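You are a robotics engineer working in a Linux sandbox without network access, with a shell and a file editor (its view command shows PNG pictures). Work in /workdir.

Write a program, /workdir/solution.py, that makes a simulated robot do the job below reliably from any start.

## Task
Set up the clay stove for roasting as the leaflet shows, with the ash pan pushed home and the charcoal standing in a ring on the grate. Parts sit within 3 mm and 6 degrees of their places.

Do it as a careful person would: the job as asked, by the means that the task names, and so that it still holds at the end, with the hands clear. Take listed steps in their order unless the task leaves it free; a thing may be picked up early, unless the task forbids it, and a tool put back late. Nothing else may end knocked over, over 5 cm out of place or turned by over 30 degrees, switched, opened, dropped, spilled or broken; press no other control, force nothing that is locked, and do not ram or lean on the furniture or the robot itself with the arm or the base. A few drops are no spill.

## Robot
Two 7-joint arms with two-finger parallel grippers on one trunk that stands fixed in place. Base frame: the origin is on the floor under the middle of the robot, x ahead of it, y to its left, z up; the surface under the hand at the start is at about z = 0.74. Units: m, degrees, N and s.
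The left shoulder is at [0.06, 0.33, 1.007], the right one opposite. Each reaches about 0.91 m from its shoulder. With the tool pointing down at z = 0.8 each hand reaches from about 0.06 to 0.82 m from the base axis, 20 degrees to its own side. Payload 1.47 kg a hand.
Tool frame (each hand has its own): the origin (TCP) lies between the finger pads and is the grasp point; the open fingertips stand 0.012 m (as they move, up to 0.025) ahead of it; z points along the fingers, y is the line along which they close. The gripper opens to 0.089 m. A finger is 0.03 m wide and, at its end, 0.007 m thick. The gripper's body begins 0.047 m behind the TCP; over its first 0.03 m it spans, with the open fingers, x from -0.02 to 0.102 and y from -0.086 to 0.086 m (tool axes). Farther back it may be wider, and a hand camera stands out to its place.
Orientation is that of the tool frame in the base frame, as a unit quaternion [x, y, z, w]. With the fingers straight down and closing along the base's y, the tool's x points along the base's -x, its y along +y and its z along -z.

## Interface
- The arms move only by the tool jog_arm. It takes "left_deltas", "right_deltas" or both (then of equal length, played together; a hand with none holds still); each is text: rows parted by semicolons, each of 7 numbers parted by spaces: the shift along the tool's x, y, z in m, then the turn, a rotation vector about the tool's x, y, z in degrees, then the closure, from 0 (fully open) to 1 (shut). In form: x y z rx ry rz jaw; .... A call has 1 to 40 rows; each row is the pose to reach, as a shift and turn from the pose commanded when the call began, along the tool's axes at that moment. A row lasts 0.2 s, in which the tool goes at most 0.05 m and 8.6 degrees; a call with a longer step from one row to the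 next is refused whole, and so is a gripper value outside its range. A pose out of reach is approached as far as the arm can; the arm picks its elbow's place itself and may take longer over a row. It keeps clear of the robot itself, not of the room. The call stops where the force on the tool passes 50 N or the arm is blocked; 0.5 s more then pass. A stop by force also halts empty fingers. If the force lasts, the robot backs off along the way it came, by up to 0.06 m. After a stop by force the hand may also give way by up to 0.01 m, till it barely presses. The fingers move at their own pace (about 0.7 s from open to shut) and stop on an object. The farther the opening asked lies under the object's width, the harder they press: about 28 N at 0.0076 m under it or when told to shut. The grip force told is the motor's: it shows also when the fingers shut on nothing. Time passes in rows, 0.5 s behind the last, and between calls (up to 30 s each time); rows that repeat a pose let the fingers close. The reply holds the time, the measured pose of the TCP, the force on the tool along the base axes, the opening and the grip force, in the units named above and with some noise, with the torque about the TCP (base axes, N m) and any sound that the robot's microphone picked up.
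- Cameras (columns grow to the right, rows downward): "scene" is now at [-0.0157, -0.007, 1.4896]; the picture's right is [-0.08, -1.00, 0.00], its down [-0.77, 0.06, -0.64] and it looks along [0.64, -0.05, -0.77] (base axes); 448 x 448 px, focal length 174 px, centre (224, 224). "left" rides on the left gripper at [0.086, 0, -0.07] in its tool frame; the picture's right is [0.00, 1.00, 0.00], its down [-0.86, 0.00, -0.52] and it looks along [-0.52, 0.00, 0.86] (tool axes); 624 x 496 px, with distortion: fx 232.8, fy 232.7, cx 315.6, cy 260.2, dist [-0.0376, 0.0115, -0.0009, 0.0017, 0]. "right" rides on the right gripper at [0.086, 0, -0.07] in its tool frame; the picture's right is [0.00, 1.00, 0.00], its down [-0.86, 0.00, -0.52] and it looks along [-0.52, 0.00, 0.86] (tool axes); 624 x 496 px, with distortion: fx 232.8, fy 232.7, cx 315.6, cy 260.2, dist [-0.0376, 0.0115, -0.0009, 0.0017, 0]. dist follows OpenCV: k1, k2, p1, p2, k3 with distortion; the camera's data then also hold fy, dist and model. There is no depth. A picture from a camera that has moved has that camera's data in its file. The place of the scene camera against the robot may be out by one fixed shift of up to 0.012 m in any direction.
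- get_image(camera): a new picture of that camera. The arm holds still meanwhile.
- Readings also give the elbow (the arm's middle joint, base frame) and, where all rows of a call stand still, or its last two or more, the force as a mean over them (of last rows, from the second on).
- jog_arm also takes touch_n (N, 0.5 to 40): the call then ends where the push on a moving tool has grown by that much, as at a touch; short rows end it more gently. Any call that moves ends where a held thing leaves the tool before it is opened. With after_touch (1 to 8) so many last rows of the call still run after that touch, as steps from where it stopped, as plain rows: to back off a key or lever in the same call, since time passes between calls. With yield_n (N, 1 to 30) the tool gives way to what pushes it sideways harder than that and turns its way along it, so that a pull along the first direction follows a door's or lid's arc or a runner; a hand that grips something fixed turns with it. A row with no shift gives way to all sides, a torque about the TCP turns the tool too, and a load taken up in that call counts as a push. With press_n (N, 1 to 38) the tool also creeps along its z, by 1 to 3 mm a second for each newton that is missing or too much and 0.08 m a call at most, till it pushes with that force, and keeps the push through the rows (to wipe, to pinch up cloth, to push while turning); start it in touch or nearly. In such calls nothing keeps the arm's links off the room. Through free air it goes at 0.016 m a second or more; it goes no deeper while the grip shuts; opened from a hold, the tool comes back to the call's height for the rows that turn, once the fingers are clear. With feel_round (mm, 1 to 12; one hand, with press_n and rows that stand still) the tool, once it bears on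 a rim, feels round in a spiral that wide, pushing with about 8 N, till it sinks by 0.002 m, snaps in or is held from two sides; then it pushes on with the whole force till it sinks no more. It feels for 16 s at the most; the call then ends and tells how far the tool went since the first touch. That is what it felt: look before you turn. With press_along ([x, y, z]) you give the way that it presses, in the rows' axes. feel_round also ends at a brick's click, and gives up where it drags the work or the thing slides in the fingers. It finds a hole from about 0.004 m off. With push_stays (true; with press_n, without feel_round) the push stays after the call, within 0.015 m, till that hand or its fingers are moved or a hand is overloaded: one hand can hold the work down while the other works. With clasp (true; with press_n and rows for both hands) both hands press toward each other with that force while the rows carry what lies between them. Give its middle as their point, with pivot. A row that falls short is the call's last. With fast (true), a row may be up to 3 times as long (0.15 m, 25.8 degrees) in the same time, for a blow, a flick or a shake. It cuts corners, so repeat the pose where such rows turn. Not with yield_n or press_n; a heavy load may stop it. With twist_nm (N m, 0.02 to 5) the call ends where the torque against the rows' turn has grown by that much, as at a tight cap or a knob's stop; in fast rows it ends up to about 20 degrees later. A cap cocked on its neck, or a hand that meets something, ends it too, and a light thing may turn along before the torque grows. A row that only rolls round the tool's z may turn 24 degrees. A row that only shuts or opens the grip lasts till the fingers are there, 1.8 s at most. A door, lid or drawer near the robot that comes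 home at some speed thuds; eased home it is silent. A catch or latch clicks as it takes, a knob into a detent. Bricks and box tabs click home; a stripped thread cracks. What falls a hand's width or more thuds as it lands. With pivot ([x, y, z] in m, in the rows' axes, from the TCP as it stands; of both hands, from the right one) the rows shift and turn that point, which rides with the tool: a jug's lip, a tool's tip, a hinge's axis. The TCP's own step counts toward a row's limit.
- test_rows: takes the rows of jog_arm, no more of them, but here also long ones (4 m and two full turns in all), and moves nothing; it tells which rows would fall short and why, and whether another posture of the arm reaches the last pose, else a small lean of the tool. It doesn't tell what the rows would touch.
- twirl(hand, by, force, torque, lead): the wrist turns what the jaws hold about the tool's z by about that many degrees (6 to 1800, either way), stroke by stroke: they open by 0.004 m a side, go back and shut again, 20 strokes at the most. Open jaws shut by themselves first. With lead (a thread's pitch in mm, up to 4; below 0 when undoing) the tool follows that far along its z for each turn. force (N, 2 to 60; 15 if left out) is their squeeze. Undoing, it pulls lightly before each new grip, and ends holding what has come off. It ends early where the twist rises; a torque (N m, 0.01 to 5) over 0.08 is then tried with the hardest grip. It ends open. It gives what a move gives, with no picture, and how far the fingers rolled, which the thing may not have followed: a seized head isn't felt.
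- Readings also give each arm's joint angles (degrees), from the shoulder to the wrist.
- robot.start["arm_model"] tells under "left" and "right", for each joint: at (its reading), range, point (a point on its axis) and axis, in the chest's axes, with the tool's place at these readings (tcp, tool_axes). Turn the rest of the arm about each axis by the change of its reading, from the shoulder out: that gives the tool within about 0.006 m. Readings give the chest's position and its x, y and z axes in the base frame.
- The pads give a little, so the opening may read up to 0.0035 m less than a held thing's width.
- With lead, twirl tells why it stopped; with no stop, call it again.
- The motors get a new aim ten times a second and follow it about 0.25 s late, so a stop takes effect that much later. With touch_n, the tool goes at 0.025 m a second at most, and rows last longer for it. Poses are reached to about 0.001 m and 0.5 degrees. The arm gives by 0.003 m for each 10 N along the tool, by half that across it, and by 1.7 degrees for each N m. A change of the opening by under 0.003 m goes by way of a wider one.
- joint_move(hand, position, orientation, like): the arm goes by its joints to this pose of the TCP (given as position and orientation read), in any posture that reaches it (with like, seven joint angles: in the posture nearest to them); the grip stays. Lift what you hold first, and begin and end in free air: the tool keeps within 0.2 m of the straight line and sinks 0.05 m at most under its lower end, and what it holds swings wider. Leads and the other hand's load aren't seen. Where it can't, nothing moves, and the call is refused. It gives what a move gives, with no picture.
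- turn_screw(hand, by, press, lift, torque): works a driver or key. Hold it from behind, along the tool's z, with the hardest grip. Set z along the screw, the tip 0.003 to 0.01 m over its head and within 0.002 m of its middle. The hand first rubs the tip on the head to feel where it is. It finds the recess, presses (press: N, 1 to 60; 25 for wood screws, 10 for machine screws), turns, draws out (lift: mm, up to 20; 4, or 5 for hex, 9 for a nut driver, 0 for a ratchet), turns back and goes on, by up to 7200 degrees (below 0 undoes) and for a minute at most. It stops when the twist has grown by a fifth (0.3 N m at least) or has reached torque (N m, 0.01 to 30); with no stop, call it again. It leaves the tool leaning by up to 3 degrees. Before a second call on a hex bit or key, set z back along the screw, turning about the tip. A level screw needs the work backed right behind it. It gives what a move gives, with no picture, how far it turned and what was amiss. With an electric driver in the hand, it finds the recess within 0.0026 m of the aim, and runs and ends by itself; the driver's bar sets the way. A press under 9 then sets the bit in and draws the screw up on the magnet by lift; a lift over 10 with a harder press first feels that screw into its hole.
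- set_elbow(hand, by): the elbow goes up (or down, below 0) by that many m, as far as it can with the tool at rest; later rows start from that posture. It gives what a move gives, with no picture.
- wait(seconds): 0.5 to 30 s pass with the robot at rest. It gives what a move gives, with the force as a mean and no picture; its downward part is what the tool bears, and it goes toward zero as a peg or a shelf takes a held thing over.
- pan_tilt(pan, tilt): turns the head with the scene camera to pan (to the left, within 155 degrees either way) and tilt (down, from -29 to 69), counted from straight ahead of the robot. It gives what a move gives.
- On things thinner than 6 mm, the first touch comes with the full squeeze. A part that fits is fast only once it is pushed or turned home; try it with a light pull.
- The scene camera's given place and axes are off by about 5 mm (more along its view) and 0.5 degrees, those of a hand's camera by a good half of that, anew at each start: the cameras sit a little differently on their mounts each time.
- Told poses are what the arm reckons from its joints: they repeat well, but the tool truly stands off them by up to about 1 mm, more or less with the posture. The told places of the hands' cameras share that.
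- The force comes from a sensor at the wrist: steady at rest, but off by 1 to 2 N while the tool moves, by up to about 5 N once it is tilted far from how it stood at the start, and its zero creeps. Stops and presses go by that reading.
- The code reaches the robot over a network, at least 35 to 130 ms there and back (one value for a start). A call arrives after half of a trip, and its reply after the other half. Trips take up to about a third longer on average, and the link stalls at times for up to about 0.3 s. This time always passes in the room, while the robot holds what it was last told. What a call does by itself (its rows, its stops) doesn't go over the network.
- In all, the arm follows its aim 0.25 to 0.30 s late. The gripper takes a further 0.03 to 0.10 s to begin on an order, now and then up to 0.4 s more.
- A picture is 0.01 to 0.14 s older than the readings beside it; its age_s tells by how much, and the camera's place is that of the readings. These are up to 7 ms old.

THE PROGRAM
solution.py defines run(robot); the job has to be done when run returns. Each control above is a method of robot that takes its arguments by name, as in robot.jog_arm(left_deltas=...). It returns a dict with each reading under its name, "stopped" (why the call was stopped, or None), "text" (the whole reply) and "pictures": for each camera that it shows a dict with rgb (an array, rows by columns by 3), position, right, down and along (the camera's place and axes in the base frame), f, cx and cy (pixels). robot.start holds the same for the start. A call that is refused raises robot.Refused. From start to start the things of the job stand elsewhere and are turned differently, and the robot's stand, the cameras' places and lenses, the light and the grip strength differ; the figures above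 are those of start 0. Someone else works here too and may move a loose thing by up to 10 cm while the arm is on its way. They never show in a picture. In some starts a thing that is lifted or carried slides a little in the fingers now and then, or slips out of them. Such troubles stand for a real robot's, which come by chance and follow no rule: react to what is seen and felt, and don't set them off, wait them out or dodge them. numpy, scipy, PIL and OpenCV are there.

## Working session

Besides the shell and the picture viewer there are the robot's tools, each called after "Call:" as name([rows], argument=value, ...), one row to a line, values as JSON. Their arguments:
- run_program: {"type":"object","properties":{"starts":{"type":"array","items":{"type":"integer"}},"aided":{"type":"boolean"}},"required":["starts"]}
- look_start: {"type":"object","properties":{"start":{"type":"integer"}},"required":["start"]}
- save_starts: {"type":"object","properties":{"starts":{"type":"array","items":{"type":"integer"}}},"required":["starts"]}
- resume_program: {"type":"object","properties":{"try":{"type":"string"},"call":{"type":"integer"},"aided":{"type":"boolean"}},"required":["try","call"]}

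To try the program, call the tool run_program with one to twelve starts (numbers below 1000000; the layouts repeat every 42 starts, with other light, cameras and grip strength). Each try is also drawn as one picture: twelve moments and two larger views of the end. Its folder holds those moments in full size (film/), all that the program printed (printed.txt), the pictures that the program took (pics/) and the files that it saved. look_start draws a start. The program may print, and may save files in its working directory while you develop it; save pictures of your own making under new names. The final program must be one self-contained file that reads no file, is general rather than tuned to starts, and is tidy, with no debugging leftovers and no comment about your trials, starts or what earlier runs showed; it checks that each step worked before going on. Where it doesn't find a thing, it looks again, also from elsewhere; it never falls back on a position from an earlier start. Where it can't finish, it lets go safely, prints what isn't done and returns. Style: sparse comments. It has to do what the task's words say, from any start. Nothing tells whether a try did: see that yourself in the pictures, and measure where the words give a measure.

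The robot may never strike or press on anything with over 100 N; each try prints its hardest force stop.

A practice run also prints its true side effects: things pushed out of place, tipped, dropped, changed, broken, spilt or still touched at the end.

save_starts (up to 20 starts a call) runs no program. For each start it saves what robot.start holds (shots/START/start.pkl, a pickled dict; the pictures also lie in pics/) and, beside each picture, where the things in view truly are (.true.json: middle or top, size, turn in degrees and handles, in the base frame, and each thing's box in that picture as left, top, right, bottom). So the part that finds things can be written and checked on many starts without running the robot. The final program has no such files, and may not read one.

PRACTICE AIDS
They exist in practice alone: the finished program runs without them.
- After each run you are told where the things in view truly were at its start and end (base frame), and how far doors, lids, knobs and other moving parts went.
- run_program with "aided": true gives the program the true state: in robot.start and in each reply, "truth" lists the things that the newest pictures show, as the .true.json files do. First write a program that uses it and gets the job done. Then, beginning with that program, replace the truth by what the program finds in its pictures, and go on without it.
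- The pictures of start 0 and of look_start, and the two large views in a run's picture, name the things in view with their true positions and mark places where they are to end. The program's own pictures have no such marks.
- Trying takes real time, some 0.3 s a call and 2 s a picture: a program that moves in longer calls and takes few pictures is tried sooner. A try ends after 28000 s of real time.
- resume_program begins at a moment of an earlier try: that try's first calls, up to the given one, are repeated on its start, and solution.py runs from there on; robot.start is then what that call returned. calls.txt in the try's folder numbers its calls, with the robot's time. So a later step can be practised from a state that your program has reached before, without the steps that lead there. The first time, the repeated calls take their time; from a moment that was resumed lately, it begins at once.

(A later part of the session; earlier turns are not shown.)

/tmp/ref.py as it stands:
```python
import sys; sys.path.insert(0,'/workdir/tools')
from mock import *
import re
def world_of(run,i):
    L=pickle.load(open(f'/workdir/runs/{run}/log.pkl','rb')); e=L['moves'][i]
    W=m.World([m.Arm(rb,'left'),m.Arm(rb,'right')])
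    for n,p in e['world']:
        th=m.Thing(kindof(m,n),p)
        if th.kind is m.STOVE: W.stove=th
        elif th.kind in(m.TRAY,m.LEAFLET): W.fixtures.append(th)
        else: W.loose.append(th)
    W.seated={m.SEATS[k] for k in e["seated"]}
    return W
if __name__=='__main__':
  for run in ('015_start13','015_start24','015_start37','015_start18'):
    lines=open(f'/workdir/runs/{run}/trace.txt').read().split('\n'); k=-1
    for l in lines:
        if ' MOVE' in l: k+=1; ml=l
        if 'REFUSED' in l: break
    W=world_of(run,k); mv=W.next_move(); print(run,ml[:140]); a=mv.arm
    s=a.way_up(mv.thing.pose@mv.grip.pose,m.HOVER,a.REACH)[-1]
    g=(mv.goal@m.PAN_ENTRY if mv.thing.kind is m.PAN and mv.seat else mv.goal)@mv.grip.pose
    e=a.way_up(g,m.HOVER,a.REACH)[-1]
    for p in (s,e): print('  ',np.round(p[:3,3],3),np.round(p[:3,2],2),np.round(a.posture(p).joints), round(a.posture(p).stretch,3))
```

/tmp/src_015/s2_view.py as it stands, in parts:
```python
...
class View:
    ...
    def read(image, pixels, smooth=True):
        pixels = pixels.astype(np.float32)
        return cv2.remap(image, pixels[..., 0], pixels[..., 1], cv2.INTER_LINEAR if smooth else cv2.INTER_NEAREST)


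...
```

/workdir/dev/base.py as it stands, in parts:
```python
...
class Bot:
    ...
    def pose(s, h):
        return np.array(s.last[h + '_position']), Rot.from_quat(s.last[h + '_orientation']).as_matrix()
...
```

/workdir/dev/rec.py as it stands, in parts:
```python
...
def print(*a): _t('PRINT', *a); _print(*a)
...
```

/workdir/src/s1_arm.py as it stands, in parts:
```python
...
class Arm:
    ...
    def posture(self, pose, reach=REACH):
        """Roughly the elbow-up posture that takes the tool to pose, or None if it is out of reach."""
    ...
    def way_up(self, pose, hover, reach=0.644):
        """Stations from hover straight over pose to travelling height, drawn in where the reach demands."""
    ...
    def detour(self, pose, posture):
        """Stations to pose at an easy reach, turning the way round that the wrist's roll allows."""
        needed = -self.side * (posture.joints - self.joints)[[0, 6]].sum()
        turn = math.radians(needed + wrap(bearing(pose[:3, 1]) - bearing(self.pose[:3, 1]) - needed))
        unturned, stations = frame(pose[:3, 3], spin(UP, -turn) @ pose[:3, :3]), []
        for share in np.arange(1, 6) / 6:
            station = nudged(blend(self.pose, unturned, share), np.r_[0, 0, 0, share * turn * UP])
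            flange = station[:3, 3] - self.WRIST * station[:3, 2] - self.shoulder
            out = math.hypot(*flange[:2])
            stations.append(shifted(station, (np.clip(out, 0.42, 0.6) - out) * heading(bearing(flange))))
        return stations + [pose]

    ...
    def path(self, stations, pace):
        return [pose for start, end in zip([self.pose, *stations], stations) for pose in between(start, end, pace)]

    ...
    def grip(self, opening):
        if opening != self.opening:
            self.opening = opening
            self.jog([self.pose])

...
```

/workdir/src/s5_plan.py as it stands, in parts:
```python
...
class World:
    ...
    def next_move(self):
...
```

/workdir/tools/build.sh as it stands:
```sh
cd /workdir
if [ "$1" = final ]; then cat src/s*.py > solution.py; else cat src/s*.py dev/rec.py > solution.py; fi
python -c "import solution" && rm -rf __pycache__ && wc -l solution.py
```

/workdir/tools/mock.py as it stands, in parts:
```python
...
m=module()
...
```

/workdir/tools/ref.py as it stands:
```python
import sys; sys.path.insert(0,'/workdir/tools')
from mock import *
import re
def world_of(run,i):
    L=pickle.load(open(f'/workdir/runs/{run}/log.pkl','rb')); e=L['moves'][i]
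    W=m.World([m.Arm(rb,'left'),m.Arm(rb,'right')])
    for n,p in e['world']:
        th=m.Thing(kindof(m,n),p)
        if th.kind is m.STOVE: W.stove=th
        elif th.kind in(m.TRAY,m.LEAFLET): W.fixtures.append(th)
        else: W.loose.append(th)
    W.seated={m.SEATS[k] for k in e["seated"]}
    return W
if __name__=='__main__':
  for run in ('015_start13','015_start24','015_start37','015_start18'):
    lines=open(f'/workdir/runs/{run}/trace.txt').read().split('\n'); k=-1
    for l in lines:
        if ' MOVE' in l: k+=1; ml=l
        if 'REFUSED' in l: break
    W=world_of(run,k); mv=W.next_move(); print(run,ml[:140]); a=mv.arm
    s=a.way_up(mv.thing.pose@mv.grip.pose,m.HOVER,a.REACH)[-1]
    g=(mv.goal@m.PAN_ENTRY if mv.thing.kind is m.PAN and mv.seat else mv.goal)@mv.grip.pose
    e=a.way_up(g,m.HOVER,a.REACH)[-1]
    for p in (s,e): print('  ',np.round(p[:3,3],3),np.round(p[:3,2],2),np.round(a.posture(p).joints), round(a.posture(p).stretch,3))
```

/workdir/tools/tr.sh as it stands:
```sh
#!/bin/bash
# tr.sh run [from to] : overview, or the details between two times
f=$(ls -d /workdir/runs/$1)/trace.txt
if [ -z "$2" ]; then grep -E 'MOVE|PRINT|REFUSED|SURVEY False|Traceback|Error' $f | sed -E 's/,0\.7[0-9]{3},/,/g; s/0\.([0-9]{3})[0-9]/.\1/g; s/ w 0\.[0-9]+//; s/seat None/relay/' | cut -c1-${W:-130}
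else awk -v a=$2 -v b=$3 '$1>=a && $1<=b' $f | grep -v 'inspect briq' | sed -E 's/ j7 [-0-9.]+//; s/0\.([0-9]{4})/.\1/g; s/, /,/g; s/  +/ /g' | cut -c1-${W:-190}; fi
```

```bash
cd /workdir; cat dev/rec.py dev/exp_head.py; bash tools/tr.sh 019_start60 | head -30; grep -n -B6 -A6 REFUSED runs/019_start60/trace.txt | head -60 | cut -c1-260
```

```text
# ---- development recorder
import sys, pickle, time, traceback
_L = dict(views=[], fits=[], moves=[]); _T = []; _S = dict(t=0.0, truth=None)
def _who(n=2):
    f = sys._getframe(n)
    while f.f_code.co_name.startswith(('<', '_')) or f.f_code.co_name in ('refit', 'overlook', 'arrive', 'jog', 'follow', 'by_joints'): f = f.f_back
    return f.f_code.co_name
def _t(*a): _T.append(f"{_S['t']:6.1f} " + ' '.join(str(x) for x in a))
def _p(P): return f"({P[0,3]:.4f},{P[1,3]:.4f},{P[2,3]:.4f},{yaw_of(P):.1f})"
class _Robot:
    def __init__(s, r): s.r = r; s.start = r.start; s.Refused = r.Refused; s.n = 0
    def __getattr__(s, k):
        def f(**kw):
            s.n += 1
            try: r = getattr(s.r, k)(**kw)
            except s.Refused as e:
                _t('   REFUSED', k, str(e)[:200]); raise
            _S['t'] = r.get('time_s', _S['t'])
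            if k == 'get_image': _S['truth'] = r.get('truth'); _S['pic'] = r['pictures'][kw['camera']]
            else:
                h = kw.get('hand') or ('left' if 'left_deltas' in kw else 'right')
                heard = [l for l in r['text'].split('\n') if 'heard' in l]
                _t(f'   #{s.n}', _who(), h[0], np.round(r[h + '_position'], 4).tolist(), 'w', r[h + '_width'], 'F', r[h + '_wrist_force'], 'M', r[h + '_moment'], 'j7', r[h + '_joint angles'][6],
                   ('TOUCH' if "row's line" in r['stopped'] else r['stopped'][:120]) if r['stopped'] else '', *heard)
            return r
        return f
_look = Arm.look
def _look2(self, picture=None):
    v = _look(self, picture); p = dict(picture or _S['pic']); p['rgb'] = cv2.imencode('.png', p['rgb'])[1]
    v.index = len(_L['views']); _L['views'].append(dict(pic=p, hand=self.name, tool=v.tool, width=v.width, tag=_who(), truth=_S['truth']))
    _t('   view', v.index, self.name[0], _who()); return v
Arm.look = _look2
_refit, _fit = refit, fit
def refit(thing, views, *a, **k):
    r = _refit(thing, views, *a, **k); w = _who()
    if w != 'settle':
        _L['fits'].append(dict(who=w, kind=thing.kind.name, before=thing.pose, after=r[0].pose, share=r[1], views=[v.index for v in views]))
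        d = inverse(thing.pose) @ r[0].pose
        _t('   fit', w, thing.kind.name, _p(r[0].pose), f'{r[1]:.2f}', 'd', np.round(d[:3, 3] * 1000, 1).tolist(), f'{yaw_of(d):.1f}')
    return r
def fit(views, *a, **k):
    r = _fit(views, *a, **k); w = sys._getframe(1).f_code.co_name
    if w in ('calibrate',):
        _t('   fit', w, np.round(r[0][:3] * 1000, 1).tolist(), np.round(np.degrees(r[0][3:]), 1).tolist(), f'{r[1]:.2f}')
    if w == 'in_hand': _S.setdefault('shares', []).append(round(r[1], 2))
    return r
_in_hand = Job.in_hand
def _in_hand2(self, move, held, view):
    _S['shares'] = []; r = _in_hand(self, move, held, view); d = r @ inverse(held); x = np.r_[d[:3, 3], Rotation.from_matrix(d[:3, :3]).as_rotvec()]
    _t('   fit in_hand', np.round(x[:3] * 1000, 1).tolist(), np.round(np.degrees(x[3:]), 1).tolist(), _S['shares'])
    _L['fits'].append(dict(who='in_hand', kind=move.thing.kind.name, before=held, values=x, share=max(_S['shares']), views=[view.index])); return r
Job.in_hand = _in_hand2
_next = World.next_move
def _next2(self):
    t = time.process_time(); snap = [(th.kind.name, th.pose) for th in [self.stove, *self.fixtures, *self.loose]]; mv = _next(self)
    _L['moves'].append(dict(world=snap, seated=[SEATS.index(x) for x in self.seated]))
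    if mv: _t('MOVE', mv.thing.kind.name, 'LYING' * mv.thing.lying, mv.arm.name, _p(mv.thing.pose), '->', _p(mv.goal), 'seat', SEATS.index(mv.seat) if mv.seat else None, 'pitch', round(180 - tilt_of(mv.thing.pose @ mv.grip.pose)), 'w', mv.grip.width, f'cost {mv.cost:.1f} {time.process_time() - t:.1f}s')
    else: _t('NO MOVE')
    return mv
World.next_move = _next2
_parts = Job.find_parts
def _parts2(self, survey, least):
    r = _parts(self, survey, least); _t('SURVEY', r, *[th.kind.name[:4] + 'L' * th.lying + 'I' * th.inverted + f'({th.place[0]:.3f},{th.place[1]:.3f},{th.yaw:.0f})' for th in [self.world.stove, *self.world.fixtures, *self.world.loose]]); return r
Job.find_parts = _parts2
_print, _run, _init = print, run, Job.__init__
def print(*a): _t('PRINT', *a); _print(*a)
def _init2(self, robot): _init(self, robot); _S['job'] = self
Job.__init__ = _init2
def run(robot):
    _S['truth'] = robot.start.get('truth')
    try: _run(_Robot(robot))
    except Exception:
        _t(traceback.format_exc()); _print(traceback.format_exc()[-600:])
    finally:
        _L['mounts'] = {a.name: a.mount for a in _S['job'].arms}
        open('trace.txt', 'w').write('\n'.join(_T) + '\n'); pickle.dump(_L, open('log.pkl', 'wb'))


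def resumed(robot, name, opening):
    import pickle
    robot.start = {**pickle.load(open('/workdir/shots/0/start.pkl', 'rb')), **robot.start} if 'arm_model' not in robot.start else robot.start
    job = Job(robot)
    arm = job.arms[name == 'right']
    arm.opening = opening
    return job, arm
  28.1 MOVE briquette  left (.494,.069,31.6) -> (.380,.241,0.0) relay pitch 15 cost 0.9 6.1s
  85.1 MOVE briquette  left (.407,.004,34.5) -> (.555,.291,0.0) relay pitch 0 cost 1.1 4.2s
 120.8 MOVE pot rest  right (.371,-.089,3.6) -> (.380,-.358,0.0) relay pitch 0 cost 1.4 3.5s
 162.5 MOVE stove  left (.573,-.082,84.4) -> (.515,-.060,24.4) relay pitch 0 cost 0.0 1.6s
 187.8 MOVE ash pan  right (.619,.185,-97.7) -> (.555,-.106,31.6) seat 0 pitch 28 cost 1.6 0.9s
 216.0    REFUSED joint_move it found no way there; nothing moved
 240.8 PRINT Looking again, as the right arm stopped short.
 271.8 MOVE ash pan  right (.619,.185,-98.4) -> (.555,-.107,31.8) seat 0 pitch 28 cost 2.4 1.7s
 303.9    REFUSED joint_move it found no way there; nothing moved
 328.8 PRINT Looking again, as the right arm stopped short.
 383.9 MOVE ash pan  right (.620,.186,-98.4) -> (.555,-.107,31.7) seat 0 pitch 28 cost 3.8 1.2s
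 417.1    REFUSED joint_move it found no way there; nothing moved
 442.6 PRINT Looking again, as the right arm stopped short.
 498.1 MOVE ash pan  right (.620,.186,-98.4) -> (.555,-.107,31.7) seat 0 pitch 28 cost 5.9 2.8s
 532.9    REFUSED joint_move it found no way there; nothing moved
 558.8 PRINT Looking again, as the right arm stopped short.
 635.9 MOVE ash pan  left (.620,.186,-98.8) -> (.630,.191,-90.0) relay pitch 0 cost 6.7 2.3s
 688.1 MOVE ash pan  right (.630,.191,-90.0) -> (.555,-.107,31.7) seat 0 pitch 38 cost 3.9 1.5s
 712.2    REFUSED joint_move it found no way there; nothing moved
 737.0 PRINT Looking again, as the right arm stopped short.
 769.6 MOVE ash pan  right (.631,.193,-90.1) -> (.555,-.107,31.8) seat 0 pitch 38 cost 4.6 2.3s
 801.5    REFUSED joint_move it found no way there; nothing moved
 825.8 PRINT Looking again, as the right arm stopped short.
 884.0 MOVE ash pan  right (.630,.193,-90.0) -> (.555,-.107,31.7) seat 0 pitch 38 cost 6.0 2.6s
 918.9    REFUSED joint_move it found no way there; nothing moved
 942.5 PRINT Looking again, as the right arm stopped short.
 998.8 MOVE ash pan  right (.632,.193,-90.2) -> (.555,-.107,31.7) seat 0 pitch 38 cost 8.0 2.3s
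1033.5    REFUSED joint_move it found no way there; nothing moved
1056.3 PRINT Looking again, as the right arm stopped short.
1131.7 MOVE ash pan  right (.631,.194,-89.8) -> (.555,-.107,31.7) seat 0 pitch 28 cost 8.6 2.4s
103- 209.4    #81 probe r [0.5363, 0.1967, 0.829] w 0.0344 F [-0.1, -0.7, 0.3] M [0.1, 0.0, 0.05] j7 -102.2 
104- 209.4    view 17 r take
105- 209.4    fit take ash pan (0.6179,0.1841,0.7450,-98.2) 0.88 d [1.2, -1.0, 0.0] -0.4
106- 212.1    #83 probe r [0.5357, 0.1962, 0.7794] w 0.0344 F [-0.1, -0.7, 0.2] M [0.1, -0.02, 0.05] j7 -99.4 
107- 213.3    #84 grip r [0.5357, 0.1963, 0.7798] w 0.018 F [-0.1, -0.1, 0.9] M [0.06, -0.02, 0.07] j7 -99.2 
108- 216.0    #85 slide r [0.5347, 0.1957, 1.0244] w 0.018 F [0.0, -0.7, -1.5] M [0.11, 0.08, 0.06] j7 -112.9 
109: 216.0    REFUSED joint_move it found no way there; nothing moved
110- 220.4    #87 slide r [0.5917, -0.07, 1.0241] w 0.018 F [-0.2, -0.4, -1.1] M [-0.04, 0.02, 0.0] j7 -175.1 
111- 223.8    #88 travel r [0.5345, 0.1967, 1.0237] w 0.018 F [0.0, -0.4, -1.0] M [0.08, 0.1, 0.03] j7 -112.5 
112- 233.0    #89 probe r [0.5348, 0.1958, 0.8296] w 0.018 F [0.0, -0.4, -1.2] M [0.07, 0.08, 0.03] j7 -101.8 
113- 235.7    #90 probe r [0.535, 0.1966, 0.7891] w 0.018 F [-0.2, -0.8, -0.7] M [0.14, 0.11, 0.05] j7 -99.3 TOUCH
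114- 237.2    #91 probe r [0.5354, 0.197, 0.7805] w 0.018 F [-0.4, -0.9, 0.8] M [0.06, -0.18, 0.01] j7 -97.8 TOUCH
115- 238.2    #92 grip r [0.5348, 0.1961, 0.78] w 0.0252 F [-0.2, -0.4, 0.0] M [0.06, -0.02, 0.03] j7 -98.8 
--
145- 296.8    #117 probe r [0.5363, 0.1978, 0.8293] w 0.0335 F [-0.2, -0.9, 0.3] M [0.12, 0.0, 0.06] j7 -101.2 
146- 296.8    view 27 r take
147- 296.8    fit take ash pan (0.6179,0.1844,0.7450,-98.4) 0.83 d [1.5, -1.1, 0.0] -0.0
148- 299.5    #119 probe r [0.5351, 0.1962, 0.779] w 0.0335 F [0.0, -0.6, 0.4] M [0.09, 0.03, 0.04] j7 -99.3 
149- 300.5    #120 grip r [0.5348, 0.1964, 0.779] w 0.018 F [-0.2, -0.7, 0.2] M [0.1, 0.02, 0.06] j7 -99.3 
150- 303.9    #121 slide r [0.5355, 0.1966, 1.0242] w 0.018 F [-0.1, -0.7, -1.2] M [0.12, 0.07, 0.05] j7 -112.2 
151: 303.9    REFUSED joint_move it found no way there; nothing moved
152- 307.7    #123 slide r [0.5914, -0.0706, 1.0252] w 0.018 F [0.1, -0.8, -1.1] M [0.01, 0.06, 0.02] j7 -175.2 
153- 311.8    #124 travel r [0.5353, 0.1971, 1.0249] w 0.018 F [-0.4, -0.7, -1.2] M [0.11, 0.04, 0.06] j7 -112.9 
154- 321.0    #125 probe r [0.5351, 0.1975, 0.8295] w 0.018 F [-0.3, -0.6, -1.1] M [0.09, 0.05, 0.04] j7 -101.9 
155- 323.2    #126 probe r [0.5345, 0.1969, 0.8021] w 0.018 F [-0.3, -0.6, -1.2] M [0.1, 0.04, 0.05] j7 -99.8 TOUCH
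156- 325.2    #127 probe r [0.5351, 0.1976, 0.7804] w 0.018 F [0.3, -0.7, 1.0] M [0.05, -0.28, 0.03] j7 -97.9 TOUCH
157- 326.2    #128 grip r [0.5349, 0.1965, 0.7803] w 0.0252 F [-0.2, -0.5, 0.1] M [0.06, -0.01, 0.03] j7 -98.9 
--
203- 410.5    #169 probe r [0.5369, 0.1986, 0.8291] w 0.034 F [-0.5, -0.5, 0.2] M [0.06, -0.06, 0.04] j7 -102.2 
204- 410.5    view 45 r take
205- 410.5    fit take ash pan (0.6191,0.1850,0.7450,-98.6) 0.91 d [1.4, -0.9, 0.0] -0.1
206- 413.3    #171 probe r [0.5359, 0.1976, 0.7793] w 0.034 F [-0.3, -0.4, 0.1] M [0.06, -0.04, 0.03] j7 -99.3 
207- 414.3    #172 grip r [0.5359, 0.1977, 0.7796] w 0.018 F [0.0, -0.2, 0.5] M [0.04, -0.08, 0.08] j7 -99.0 
208- 417.1    #173 slide r [0.5356, 0.1973, 1.025] w 0.018 F [-0.1, -1.1, -1.1] M [0.15, 0.07, 0.05] j7 -112.0 
209: 417.1    REFUSED joint_move it found no way there; nothing moved
210- 420.8    #175 slide r [0.5921, -0.0725, 1.0272] w 0.018 F [-0.3, -0.7, -0.8] M [-0.01, 0.01, 0.0] j7 -175.5 
211- 427.6    #176 travel r [0.5358, 0.1978, 1.0253] w 0.018 F [-0.1, -0.6, -1.1] M [0.09, 0.07, 0.04] j7 -112.7 
212- 436.0    #177 probe r [0.5362, 0.1977, 0.829] w 0.018 F [-0.5, -0.4, -1.1] M [0.06, 0.02, 0.03] j7 -101.9 
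213- 439.0    #178 probe r [0.536, 0.1976, 0.7801] w 0.018 F [-0.6, -0.5, 0.4] M [0.04, 0.02, 0.04] j7 -99.1 TOUCH
214- 440.0    #179 grip r [0.536, 0.1977, 0.7801] w 0.0252 F [-0.5, -0.5, -0.1] M [0.06, -0.09, 0.04] j7 -99.1 
215- 442.6    #180 slide r [0.5356, 0.1975, 1.0238] w 0.0252 F [-0.3, -0.2, -0.5] M [0.02, -0.06, 0.01] j7 -111.9 
--
260- 526.2    #220 probe r [0.5376, 0.1988, 0.8293] w 0.0344 F [-0.5, -0.6, -0.1] M [0.08, -0.09, 0.05] j7 -102.0 
261- 526.2    view 63 r take
262- 526.2    fit take ash pan (0.6192,0.1854,0.7450,-98.5) 0.90 d [1.3, -0.8, 0.0] -0.1
263- 528.9    #222 probe r [0.5362, 0.1977, 0.7792] w 0.0344 F [-0.6, -0.8, -0.3] M [0.1, -0.11, 0.06] j7 -99.1 
264- 530.1    #223 grip r [0.5362, 0.1978, 0.7793] w 0.018 F [-0.6, -0.5, -0.2] M [0.08, -0.14, 0.08] j7 -99.2 
265- 532.9    #224 slide r [0.5364, 0.1974, 1.0246] w 0.018 F [-0.4, -0.6, -1.0] M [0.1, 0.01, 0.05] j7 -112.2 
266: 532.9    REFUSED joint_move it found no way there; nothing moved
267- 537.4    #226 slide r [0.5923, -0.0721, 1.0235] w 0.018 F [-0.7, -1.0, -0.9] M [0.03, -0.05, -0.02] j7 -175.2 
268- 542.2    #227 travel r [0.5359, 0.1975, 1.0261] w 0.018 F [-0.5, -0.4, -1.4] M [0.07, -0.01, 0.04] j7 -112.7 
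269- 550.6    #228 probe r [0.5362, 0.1979, 0.8295] w 0.018 F [-0.4, -0.6, -1.2] M [0.1, 0.01, 0.05] j7 -101.5 
270- 553.0    #229 probe r [0.536, 0.198, 0.7954] w 0.018 F [-0.7, -1.0, -1.3] M [0.15, -0.03, 0.08] j7 -99.2 TOUCH
271- 554.8    #230 probe r [0.5366, 0.1987, 0.7802] w 0.018 F [-0.3, -0.4, 0.8] M [0.03, -0.3, 0.04] j7 -97.8 TOUCH
272- 556.0    #231 grip r [0.5362, 0.1978, 0.7802] w 0.0252 F [-0.4, -0.8, -0.1] M [0.1, -0.07, 0.06] j7 -98.8 
--
351- 705.7    #303 probe r [0.544, 0.1902, 0.829] w 0.034 F [-0.5, -0.6, 0.0] M [0.07, -0.09, 0.07] j7 -97.7 
352- 705.7    view 90 r take
353- 705.7    fit take ash pan (0.6286,0.1907,0.7450,-90.2) 0.93 d [0.4, -1.4, 0.0] -0.2
354- 708.4    #305 probe r [0.5422, 0.1908, 0.7791] w 0.034 F [-0.5, -0.4, -0.1] M [0.05, -0.11, 0.05] j7 -93.5 
```

```bash
cd /workdir; python - <<'E'
import re
s=open('src/s1_arm.py').read()
s=s.replace("needed = -self.side * (posture.joints - self.joints)[[0, 6]].sum()","change = posture.joints - self.joints\n        needed = self.side * (change[6] - change[0])")
open('src/s1_arm.py','w').write(s)
E
bash tools/build.sh; cat > /tmp/det.py <<'E'
import sys; sys.path.insert(0,'/workdir/tools')
from ref import *
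for run in ('015_start13','015_start24','015_start37','015_start18','019_start60','019_start7','019_start79'):
    lines=open(f'/workdir/runs/{run}/trace.txt').read().split('\n'); k=-1
    for l in lines:
        if ' MOVE' in l: k+=1; ml=l
        if 'REFUSED' in l: break
    try: W=world_of(run,k)
    except Exception as e: print(run,e); continue
    mv=W.next_move(); print(run,ml[:140]); a=mv.arm
    s=a.way_up(mv.thing.pose@mv.grip.pose,m.HOVER,a.REACH)[-1]
    g=(mv.goal@m.PAN_ENTRY if mv.thing.kind is m.PAN and mv.seat else mv.goal)@mv.grip.pose
    e=a.way_up(g,m.HOVER,a.REACH)[-1]
    a.pose=s; a.joints=a.posture(s).joints
    for p in [s]+a.detour(e,a.posture(e)):
        q=a.posture(p)
        print('  ',np.round(p[:3,3],3),np.round(p[:3,2],2),q and np.round(q.joints), q and round(q.stretch,3))
E
python /tmp/det.py
```

```text
1769 solution.py
015_start13  224.9 MOVE briquette  left (0.6037,0.0946,0.7400,29.6) -> (0.5889,-0.0205,0.8280,-168.1) seat 5 pitch 15 w 0.031 cost 1.2 0.1s
   [0.606 0.098 1.025] [-0.13 -0.22 -0.97] [16. 27.  0. 73.  0. 83. 83.] 0.589
   [0.565 0.092 1.025] [-0.23 -0.12 -0.97] [19. 26.  0. 72.  0. 92. 53.] 0.59
   [0.541 0.085 1.025] [-0.26  0.03 -0.97] [24. 26.  0. 71.  0. 97. 22.] 0.594
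   [0.532 0.074 1.025] [-0.2   0.16 -0.97] [ 30.  26.   0.  70.   0.  98. -11.] 0.594
   [0.537 0.054 1.025] [-0.08  0.25 -0.97] [ 35.  26.   0.  72.   0.  94. -44.] 0.591
   [0.552 0.025 1.025] [ 0.07  0.25 -0.97] [ 39.  26.   0.  74.   0.  86. -74.] 0.587
   [ 0.586 -0.023  1.025] [ 0.19  0.17 -0.97] [  40.   31.    0.   68.    0.   79. -104.] 0.601
015_start24  232.6 MOVE ash pan  right (0.3800,-0.3132,0.7400,0.0) -> (0.4051,-0.0819,0.7540,-4.3) seat 0 pitch 28 w 0.018 cost 0.5 1.8s
   [ 0.38  -0.397  1.025] [ 0.    0.47 -0.88] [-35. -19.   0. 131.   0.  80.  81.] 0.385
   [ 0.433 -0.41   1.025] [ 0.01  0.47 -0.88] [-32. -10.   0. 122.   0.  78.  81.] 0.425
   [ 0.441 -0.397  1.025] [ 0.01  0.47 -0.88] [-30. -10.   0. 122.   0.  76.  84.] 0.423
   [ 0.449 -0.384  1.025] [ 0.02  0.47 -0.88] [-28. -10.   0. 122.   0.  75.  86.] 0.422
   [ 0.456 -0.369  1.025] [ 0.02  0.47 -0.88] [-25. -10.   0. 122.   0.  73.  89.] 0.421
   [ 0.463 -0.354  1.025] [ 0.03  0.47 -0.88] [-23. -10.   0. 123.   0.  72.  91.] 0.42
   [ 0.388 -0.313  1.025] [ 0.04  0.47 -0.88] [-23. -26.   0. 138.   0.  71.  98.] 0.351
015_start37  136.8 MOVE ash pan  right (0.7585,0.1718,0.7450,-95.5) -> (0.5640,-0.0547,0.7540,-15.8) seat 0 pitch 38 w 0.018 cost 3.1 1.4s
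   [0.649 0.161 1.025] [ 0.61 -0.06 -0.79] [  49.   46.    0.   53.    0.   57. -129.] 0.626
   [5.490e-01 1.000e-03 1.025e+00] [ 0.38 -0.49 -0.79] [ 51.  26.   0.  81.   0.  75. -94.] 0.567
   [ 0.488 -0.085  1.025] [-0.1  -0.61 -0.79] [ 44.  28.   0.  74.   0. 104. -59.] 0.585
   [ 0.459 -0.124  1.025] [-0.51 -0.35 -0.79] [ 30.  30.   0.  68.   0. 120.  -9.] 0.599
   [ 0.493 -0.148  1.025] [-0.6   0.13 -0.79] [ 12.  29.   0.  71.   0. 112.  43.] 0.592
   [ 0.525 -0.207  1.025] [-0.32  0.53 -0.79] [-4. 15.  0. 96.  0. 85. 79.] 0.524
   [ 0.5   -0.28   1.025] [ 0.17  0.59 -0.79] [-16. -10.   0. 129.   0.  54. 109.] 0.392
015_start18  171.0 MOVE ash pan  right (0.6198,0.1857,0.7450,-98.1) -> (0.5512,-0.1053,0.7540,30.4) seat 0 pitch 28 w 0.018 cost 1.4 1.6s
   [0.537 0.198 1.025] [ 0.46 -0.07 -0.88] [  57.   40.    0.   58.    0.   68. -121.] 0.619
   [0.51  0.057 1.025] [ 0.32 -0.34 -0.88] [ 53.  26.   0.  78.   0.  78. -93.] 0.575
   [ 0.506 -0.034  1.025] [ 0.04 -0.47 -0.88] [ 46.  27.   0.  74.   0.  95. -65.] 0.585
   [ 0.504 -0.108  1.025] [-0.26 -0.39 -0.88] [ 34.  28.   0.  70.   0. 107. -33.] 0.595
   [ 0.517 -0.17   1.025] [-0.45 -0.14 -0.88] [ 19.  28.   0.  69.   0. 111.   2.] 0.598
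   [ 0.549 -0.23   1.025] [-0.44  0.17 -0.88] [  4.  27.   0.  71.   0. 106.  37.] 0.594
   [ 0.645 -0.306  1.025] [-0.24  0.4  -0.88] [ -9.  41.   0.  52.   0. 103.  66.] 0.628
019_start60  187.8 MOVE ash pan  right (0.6191,0.1852,0.7450,-97.7) -> (0.5553,-0.1064,0.7540,31.6) seat 0 pitch 28 w 0.018 cost 1.6 0.9s
   [0.536 0.196 1.025] [ 0.47 -0.06 -0.88] [  57.   40.    0.   59.    0.   68. -122.] 0.617
   [0.511 0.058 1.025] [ 0.33 -0.34 -0.88] [ 53.  26.   0.  78.   0.  78. -94.] 0.575
   [ 0.506 -0.032  1.025] [ 0.04 -0.47 -0.88] [ 46.  27.   0.  74.   0.  95. -65.] 0.585
   [ 0.504 -0.107  1.025] [-0.26 -0.39 -0.88] [ 34.  28.   0.  70.   0. 107. -34.] 0.594
   [ 0.517 -0.169  1.025] [-0.45 -0.15 -0.88] [ 19.  28.   0.  69.   0. 111.   1.] 0.598
   [ 0.548 -0.229  1.025] [-0.44  0.16 -0.88] [  4.  28.   0.  70.   0. 107.  35.] 0.594
   [ 0.641 -0.305  1.025] [-0.25  0.4  -0.88] [ -9.  40.   0.  53.   0. 103.  65.] 0.627
019_start7  104.3 MOVE ash pan  right (0.7355,0.2273,0.7450,-82.7) -> (0.5785,-0.0377,0.7540,16.6) seat 0 pitch 38 w 0.018 cost 3.1 1.1s
   [0.637 0.204 1.025] [ 0.61  0.08 -0.79] [  50.   47.    0.   53.    0.   51. -139.] 0.627
   [0.567 0.041 1.025] [ 0.5  -0.36 -0.79] [  51.   26.    0.   83.    0.   65. -105.] 0.563
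   [ 0.521 -0.065  1.025] [ 0.11 -0.61 -0.79] [ 47.  27.   0.  78.   0.  92. -76.] 0.576
   [ 0.481 -0.132  1.025] [-0.34 -0.52 -0.79] [ 35.  29.   0.  71.   0. 114. -39.] 0.593
   [ 0.478 -0.165  1.025] [-0.6  -0.14 -0.79] [ 19.  30.   0.  68.   0. 120.  11.] 0.599
   [ 0.526 -0.196  1.025] [-0.53  0.31 -0.79] [  2.  28.   0.  73.   0. 107.  54.] 0.588
   [ 0.645 -0.262  1.025] [-0.18  0.59 -0.79] [-9. 35.  0. 67.  0. 90. 83.] 0.603
019_start79  140.6 MOVE ash pan  right (0.7599,0.1703,0.7450,-95.1) -> (0.5592,-0.0513,0.7540,-14.2) seat 0 pitch 38 w 0.018 cost 3.0 0.9s
   [0.651 0.159 1.025] [ 0.61 -0.05 -0.79] [  48.   46.    0.   54.    0.   56. -129.] 0.625
   [5.510e-01 1.000e-03 1.025e+00] [ 0.38 -0.48 -0.79] [ 51.  26.   0.  82.   0.  75. -95.] 0.566
   [ 0.49  -0.085  1.025] [-0.09 -0.61 -0.79] [ 44.  28.   0.  74.   0. 104. -60.] 0.585
   [ 0.46  -0.125  1.025] [-0.5  -0.36 -0.79] [ 30.  30.   0.  68.   0. 120. -11.] 0.599
   [ 0.491 -0.148  1.025] [-0.6   0.12 -0.79] [ 12.  29.   0.  71.   0. 113.  42.] 0.592
   [ 0.527 -0.206  1.025] [-0.33  0.52 -0.79] [-4. 16.  0. 94.  0. 86. 77.] 0.528
   [ 0.502 -0.278  1.025] [ 0.15  0.6  -0.79] [-16.  -9.   0. 128.   0.  55. 108.] 0.396
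```

```bash
cd /workdir; cat tools/slips.py; ls runs | tr '\n' ' '; for r in 013 014 015 016 017 018 019; do python tools/slips.py $r; done 2>&1 | cut -c1-200
```

```text
import sys,glob,re,pickle
for r in sorted(glob.glob('/workdir/runs/01[2-9]*_start*'))+sorted(glob.glob('/workdir/runs/0[2-9]*_start*')):
    if len(sys.argv)>1 and not any(a in r for a in sys.argv[1:]): continue
    if '015_start37' in r: continue
    try: lines=open(r+'/trace.txt').read().split('\n')
    except: continue
    ev=[]
    for i,l in enumerate(lines):
        if ' MOVE' in l: mv=l
        if 'PRINT' in l and ('slipped' in l or 'left the tool' in l):
            vs=[int(re.search(r'view (\d+)',x).group(1)) for x in lines[i:i+40] if ' view ' in x][:8]
            ev.append((l.split()[0],mv,vs))
    if not ev: continue
    L=pickle.load(open(r+'/log.pkl','rb'))
    for t,mv,vs in ev:
        kind=re.search(r'MOVE (\w+ ?\w*?) +(LYING)? ?(left|right) \(([-\d.]+),([-\d.]+)',mv); name=kind.group(1).split()[-1]; x,y=float(kind.group(4)),float(kind.group(5))
        c=[tt for v in vs for tt in L['views'][v]['truth'] or [] if name in tt['name'] and 'tray' not in tt['name']]
        c=sorted(c,key=lambda tt:(tt['centre'][0]-x)**2+(tt['centre'][1]-y)**2)
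        odd=[tt for tt in c if tt['tilt']>3]
        print(r[14:],t,name,(x,y),'->',[(tt['centre'],tt['tilt']) for tt in (odd or c)[:1]])
002_start1 005_start0 006_start0 007_start0 008_start1 008_start10 008_start11 008_start12 008_start13 008_start14 008_start2 008_start3 008_start6 008_start7 008_start8 008_start9 009_start0 010_start44 010_start46 010_start47 010_start50 010_start55 010_start57 010_start60 010_start66 010_start68 010_start75 010_start80 010_start83 011_start0 012_start0 013_start1 013_start2 013_start3 013_start9 014_start2 015_start13 015_start15 015_start18 015_start24 015_start26 015_start32 015_start34 015_start37 015_start4 015_start40 015_start41 015_start5 016_start79 017_start79 018_start79 019_start10 019_start11 019_start12 019_start14 019_start15 019_start16 019_start5 019_start6 019_start60 019_start7 019_start79 019_start8 013_start2 580.4 rest (0.4924, -0.146) -> [([0.469, -0.146, 0.752], 92)]
013_start9 122.0 pan (0.6921, 0.2423) -> [([0.676, 0.24, 0.758], 0)]
013_start9 321.2 grate (0.6231, 0.3571) -> [([0.623, 0.355, 0.762], 0)]
015_start13 435.0 briquette (0.8453, 0.4647) -> [([0.838, 0.462, 0.767], 0)]
015_start13 553.7 briquette (0.8386, 0.4614) -> [([0.839, 0.462, 0.767], 0)]
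015_start18 266.6 pan (0.6199, 0.1853) -> [([0.615, 0.184, 0.758], 0)]
015_start18 1456.0 pan (0.6327, 0.1934) -> [([0.559, 0.191, 0.763], 3)]
015_start18 3810.2 pan (0.4103, 0.4366) -> [([0.207, 0.495, 0.753], 0)]
015_start24 83.4 pan (0.8849, 0.0641) -> [([0.869, 0.064, 0.753], 0)]
015_start24 137.4 pan (0.8689, 0.0629) -> [([0.852, 0.074, 0.753], 0)]
015_start24 287.1 pan (0.3802, -0.3141) -> [([0.381, -0.351, 0.753], 0)]
015_start41 143.3 briquette (0.4559, -0.0386) -> [([0.482, -0.077, 0.756], 90)]
019_start10 150.6 pan (0.705, 0.1033) -> [([0.618, -0.098, 0.756], 178)]
019_start14 616.2 briquette (0.6077, 0.4645) -> [([0.608, 0.463, 0.767], 0)]
019_start6 481.8 briquette (0.3301, 0.3403) -> [([0.38, 0.325, 0.767], 0)]
019_start7 511.7 briquette (0.3594, 0.1639) -> [([0.425, 0.106, 0.756], 90)]
```

```bash
cd /workdir; W=250 bash tools/tr.sh 019_start10; W=250 bash tools/tr.sh 019_start10 128 152; ls runs/019_start10
```

```text
  26.9 MOVE pot rest  left (.341,.020,0.8) -> (.355,.203,60.0) relay pitch 15 cost 2.4 2.5s
  84.5 MOVE ash pan  left (.708,.272,-94.3) -> (.705,.103,0.0) relay pitch 15 cost 4.3 1.8s
 123.3 MOVE ash pan  right (.705,.103,0.0) -> (.492,.001,-7.3) seat 0 pitch 28 cost 0.9 1.1s
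 150.6 PRINT Looking again, as a thing slipped out of the right hand.
 181.9 SURVEY False stov(0.499,0.050,-8) tray(0.622,-0.272,90) tray(0.646,0.361,85) leaf(0.880,-0.239,-90) grat(0.711,0.409,31) gril(0.583,-0.297,159) pot (0.354,0.205,-1) pot (0.374,-0.141,-1) pot L(0.617,-0.162,-90) briq(0.329,0.299,15) briq(0.411,
 223.5 SURVEY False stov(0.499,0.050,-7) tray(0.622,-0.273,90) tray(0.645,0.361,86) leaf(0.879,-0.239,-90) grat(0.710,0.409,31) gril(0.583,-0.297,160) pot (0.374,-0.142,-2) pot L(0.616,-0.161,92) pot (0.354,0.205,0) briq(0.330,0.299,10) briq(0.587,0.
 264.9 SURVEY False stov(0.499,0.050,-7) tray(0.622,-0.273,90) tray(0.645,0.360,86) leaf(0.879,-0.239,-90) grat(0.710,0.408,31) gril(0.583,-0.296,160) pot (0.355,0.204,6) pot (0.374,-0.142,0) pot L(0.616,-0.161,92) briq(0.402,0.421,13) briq(0.587,0.5
 264.9 NO MOVE
 280.6 PRINT Not in place: 1 ash pan, 1 grate, 6 briquette, 3 pot rest, 1 grill
 131.2 #48 travel r [.4646,.0829,1.0247] w .0888 F [0.1,0.1,-0.1] M [-0.02,0.01,-0.01] 
 131.2 view 13 r carry
 131.2 fit see_stove stove (.5003,.0510,.7400,-7.5) 1.00 d [1.0,1.3,0.0] -0.2
 133.4 #50 grip r [.4649,.0841,1.0246] w .0336 F [-0.2,0.3,0.4] M [-0.02,-0.02,0.0] 
 135.3 #51 travel r [.6841,.0081,1.0251] w .0336 F [0.1,0.0,-0.3] M [0.02,0.04,0.02] 
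 136.5 #52 slide r [0.699,.0167,.9739] w .0336 F [0.0,-0.3,-0.5] M [0.06,0.02,0.01] 
 143.2 #53 probe r [.7051,.0195,.8244] w .0336 F [0.3,-0.4,-0.2] M [0.08,0.05,0.03] 
 143.2 view 14 r take
 143.2 fit take ash pan (.7054,.1018,.7400,-0.2) 0.94 d [0.4,-1.5,0.0] -0.2
 146.0 #55 probe r [.7051,0.018,.7745] w .0336 F [0.3,0.1,-0.3] M [0.01,0.05,0.03] 
 147.3 #56 grip r [0.705,0.018,.7744] w .0179 F [0.0,0.0,-0.2] M [0.03,0.0,0.03] 
 150.6 #57 slide r [.6842,.0069,1.0249] w 0.0 F [0.0,-0.2,-0.4] M [0.05,0.02,0.01] stopped in row 10 (right hand): the held thing left the tool; the commanded pose is now the measured one
 150.6 PRINT Looking again,as a thing slipped out of the right hand.
 151.6 #58 grip r [.6842,0.007,1.0249] w 0.016 F [-0.1,-0.3,-0.5] M [0.06,0.0,0.01] 
calls.txt
film
film.png
log.pkl
pics
printed.txt
solution.py
trace.txt
```

```bash
cd /workdir; cat tools/show.py tools/data.py; grep -n ' view ' runs/019_start10/trace.txt | tr '\n' ' ' | cut -c1-1500
```

```text
"""show.py out run scale cols idx[:x,y,r] ... : views with the fits drawn (green), crop in upright (rotated) coordinates"""
import sys; sys.path.insert(0,'/workdir/tools')
from data import *
m=module(); out,run,scale,cols=sys.argv[1],sys.argv[2],float(sys.argv[3]),int(sys.argv[4])
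L,V=logged(m,run); ims=[]
for a in sys.argv[5:]:
    bare=a.endswith('b'); a=a.rstrip('b')
    i,*c=a.split(':'); v=V[int(i)]; items=[]
    for f in L['fits']:
        if f['views']==[v.index] and not bare:
            k=kindof(m,f['kind'])
            pose=v.tool@m.twist(f['values'])@f['before'] if f['who']=='in_hand' else f['after']
            e=k.edges
            if f['who']=='inspect': e=m.SEEN_SEATED.get(k,e)
            items.append((e(m.carried(m.inverse(pose),v.eye)),pose,(0,255,0) if f['who']!='in_hand' else (0,255,255)))
    crop=None
    if c: x,y,r=map(float,c[0].split(',')); crop=(623-x,495-y,r)
    ims.append(draw(m,v,items,scale,crop))
save(out,ims,cols)
import pickle, glob, numpy as np, cv2, os
from scipy.spatial.transform import Rotation
def module(*extra):
    import types, sys
    m=types.ModuleType('sol'); sys.modules['sol']=m
    for f in sorted(glob.glob('/workdir/src/s*.py')): exec(compile(open(f).read(),f,'exec'),m.__dict__)
    return m
def views(m,path,mounts=None):
    D=pickle.load(open(path,'rb')); out=[]
    for e in D['log']:
        p=dict(e['pic']); p['rgb']=cv2.imdecode(p['rgb'],1); h=e['hand']; r=e['read']
        tool=m.frame(r[h+'_position'],Rotation.from_quat(r[h+'_orientation']).as_matrix())
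        v=m.View(p,tool,r[h+'_width'],np.eye(4) if mounts is None else mounts[h]); v.hand=h; v.tag=e['tag']; v.truth=e['truth']; v.reading=r
        out.append(v)
    return out
def alltruth(V):
    T={}
    for v in V:
        for t in v.truth or []:
            if 'foot_top_z' not in t: continue
            if not any(k[0]==t['name'] and np.linalg.norm(np.array(k[1])-t['centre'])<0.004 for k in T): T[(t['name'],tuple(t['centre']))]=t
    return list(T.values())
def draw(m,v,items,scale=2,crop=None,gamma=0.7):
    im=cv2.resize((255*(v.rgb/255.)**gamma).astype(np.uint8),None,fx=scale,fy=scale,interpolation=cv2.INTER_CUBIC)
    for edges,pose,col in items:
        pts,px,n,c=m.spread(v,edges,pose,2.0)
        for p in px:
            q=(p+.5)*scale-.5
            if abs(q).max()<5000: cv2.circle(im,(int(q[0]*8),int(q[1]*8)),6,col,-1,cv2.LINE_AA,3)
    if crop is not None:
        x,y,r=crop; x=int(x*scale); y=int(y*scale); r=int(r*scale)
        im=cv2.getRectSubPix(im,(2*r,2*r),(x,y))
    return im[::-1,::-1]
def save(f,ims,cols=3):
    ims=[np.ascontiguousarray(i) for i in ims]
    while len(ims)%cols: ims.append(np.zeros_like(ims[0]))
    cv2.imwrite('/workdir/v/'+f,np.vstack([np.hstack(ims[i:i+cols]) for i in range(0,len(ims),cols)])[:,:,::-1])

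def calibrated(m,path):
    V=views(m,path)
    N=np.mean([m.inverse(v.tool)@v.told for v in V],0); N=m.frame(N[:3,3],Rotation.from_matrix(N[:3,:3]).as_matrix())
    for v in V: v.tool=v.told@m.inverse(N)
    for h in('left','right'):
        mount,sh=m.calibrate([v for v in V if v.hand==h and v.width>.08 and v.tag in('start','V1','V3','V4','park')][:5])
        for v in V:
            if v.hand==h: v.remount(mount)
    return V
def oldviews(m,pattern,hand=None):
    """single-picture pickles of the early experiments; width is guessed"""
    out=[]
    for f in sorted(glob.glob(pattern)):
        r=pickle.load(open(f,'rb')); h,p=list(r['pictures'].items())[0]
        if h=='scene': continue
        v=m.View(p,np.eye(4),0.0887,np.eye(4)); N=m.frame((0.0862,0,-0.069),np.array([[0,1,0],[-.8557,0,-.5175],[-.5175,0,.8557]]).T)
        v.tool=v.told@m.inverse(N); v.hand=h; v.tag=os.path.basename(f)[5:-4]; v.truth=r.get('truth'); out.append(v)
    return out
def tpose(m,t): return m.upright([*t['centre'][:2],t['foot_top_z'][0]],t['yaw'])
def ortho(m,v,T,z,w,h,res):
    gx,gy=np.meshgrid((np.arange(w)-w/2+.5)*res,-(np.arange(h)-h/2+.5)*res)
    return v.read(v.rgb,v.project(m.carried(T,np.dstack([gx,gy,np.full_like(gx,z)]))))
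def quick(m,k,tags=('start','V1','V2','V3','S0','V4','park')):
    f=f'/workdir/runs/010_start{k}/log.pkl'
    V=views(m,f,pickle.load(open('/workdir/dev/mounts.pkl','rb'))[f]); T=alltruth(V)
    return [v for v in V if v.tag in tags],T
STARTS=(44,46,47,50,55,57,60,66,68,75,80,83)

def logged(m,run):
    """views of a recorded run with the mounts that it found"""
    path=glob.glob(f'/workdir/runs/{run}*/log.pkl')[0] if not os.path.exists(run) else run
    L=pickle.load(open(path,'rb')); V=[]
    for i,e in enumerate(L['views']):
        p=dict(e['pic']); p['rgb']=cv2.imdecode(p['rgb'],1)
        v=m.View(p,e['tool'],e['width'],L['mounts'][e['hand']]); v.hand=e['hand']; v.tag=e['tag']; v.truth=e['truth']; v.index=i; V.append(v)
    return L,V
def kindof(m,name): return {k.name:k for k in (m.STOVE,m.PAN,m.GRATE,m.BRIQUETTE,m.REST,m.GRILL,m.TRAY,m.LEAFLET)}[name]
1:   0.0    view 0 l survey 2:   0.0    view 1 r survey 5:   8.5    view 2 l survey 7:  10.7    view 3 l survey 9:  12.3    view 4 l survey 11:  14.6    view 5 l survey 15:  16.9    view 6 r survey 17:  19.2    view 7 r survey 19:  21.0    view 8 r survey 21:  23.2    view 9 r survey 25:  26.9    view 10 l find_stove 33:  59.9    view 11 l take 49:  97.6    view 12 l take 62: 131.2    view 13 r carry 68: 143.2    view 14 r take 78: 158.2    view 15 l survey 80: 160.6    view 16 l survey 82: 162.3    view 17 l survey 84: 164.6    view 18 l survey 87: 168.2    view 19 r survey 89: 170.5    view 20 r survey 91: 172.2    view 21 r survey 93: 174.4    view 22 r survey 95: 181.9    view 23 l inspect 100: 192.7    view 24 l survey 102: 196.9    view 25 l survey 104: 199.4    view 26 l survey 106: 201.9    view 27 l survey 108: 204.3    view 28 r survey 110: 209.3    view 29 r survey 112: 211.8    view 30 r survey 114: 214.2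    view 31 r survey 116: 223.5    view 32 l inspect 121: 237.8    view 33 l survey 123: 239.9    view 34 l survey 125: 242.0    view 35 l survey 127: 244.1    view 36 l survey 129: 246.7    view 37 r survey 131: 249.1    view 38 r survey 133: 251.9    view 39 r survey 135: 254.1    view 40 r survey 137: 264.9    view 41 l inspect 
```

```bash
cd /workdir; python tools/show.py inv.png 019_start10 1.3 2 19b 20b 29b 14
```

```text
(no output)
```

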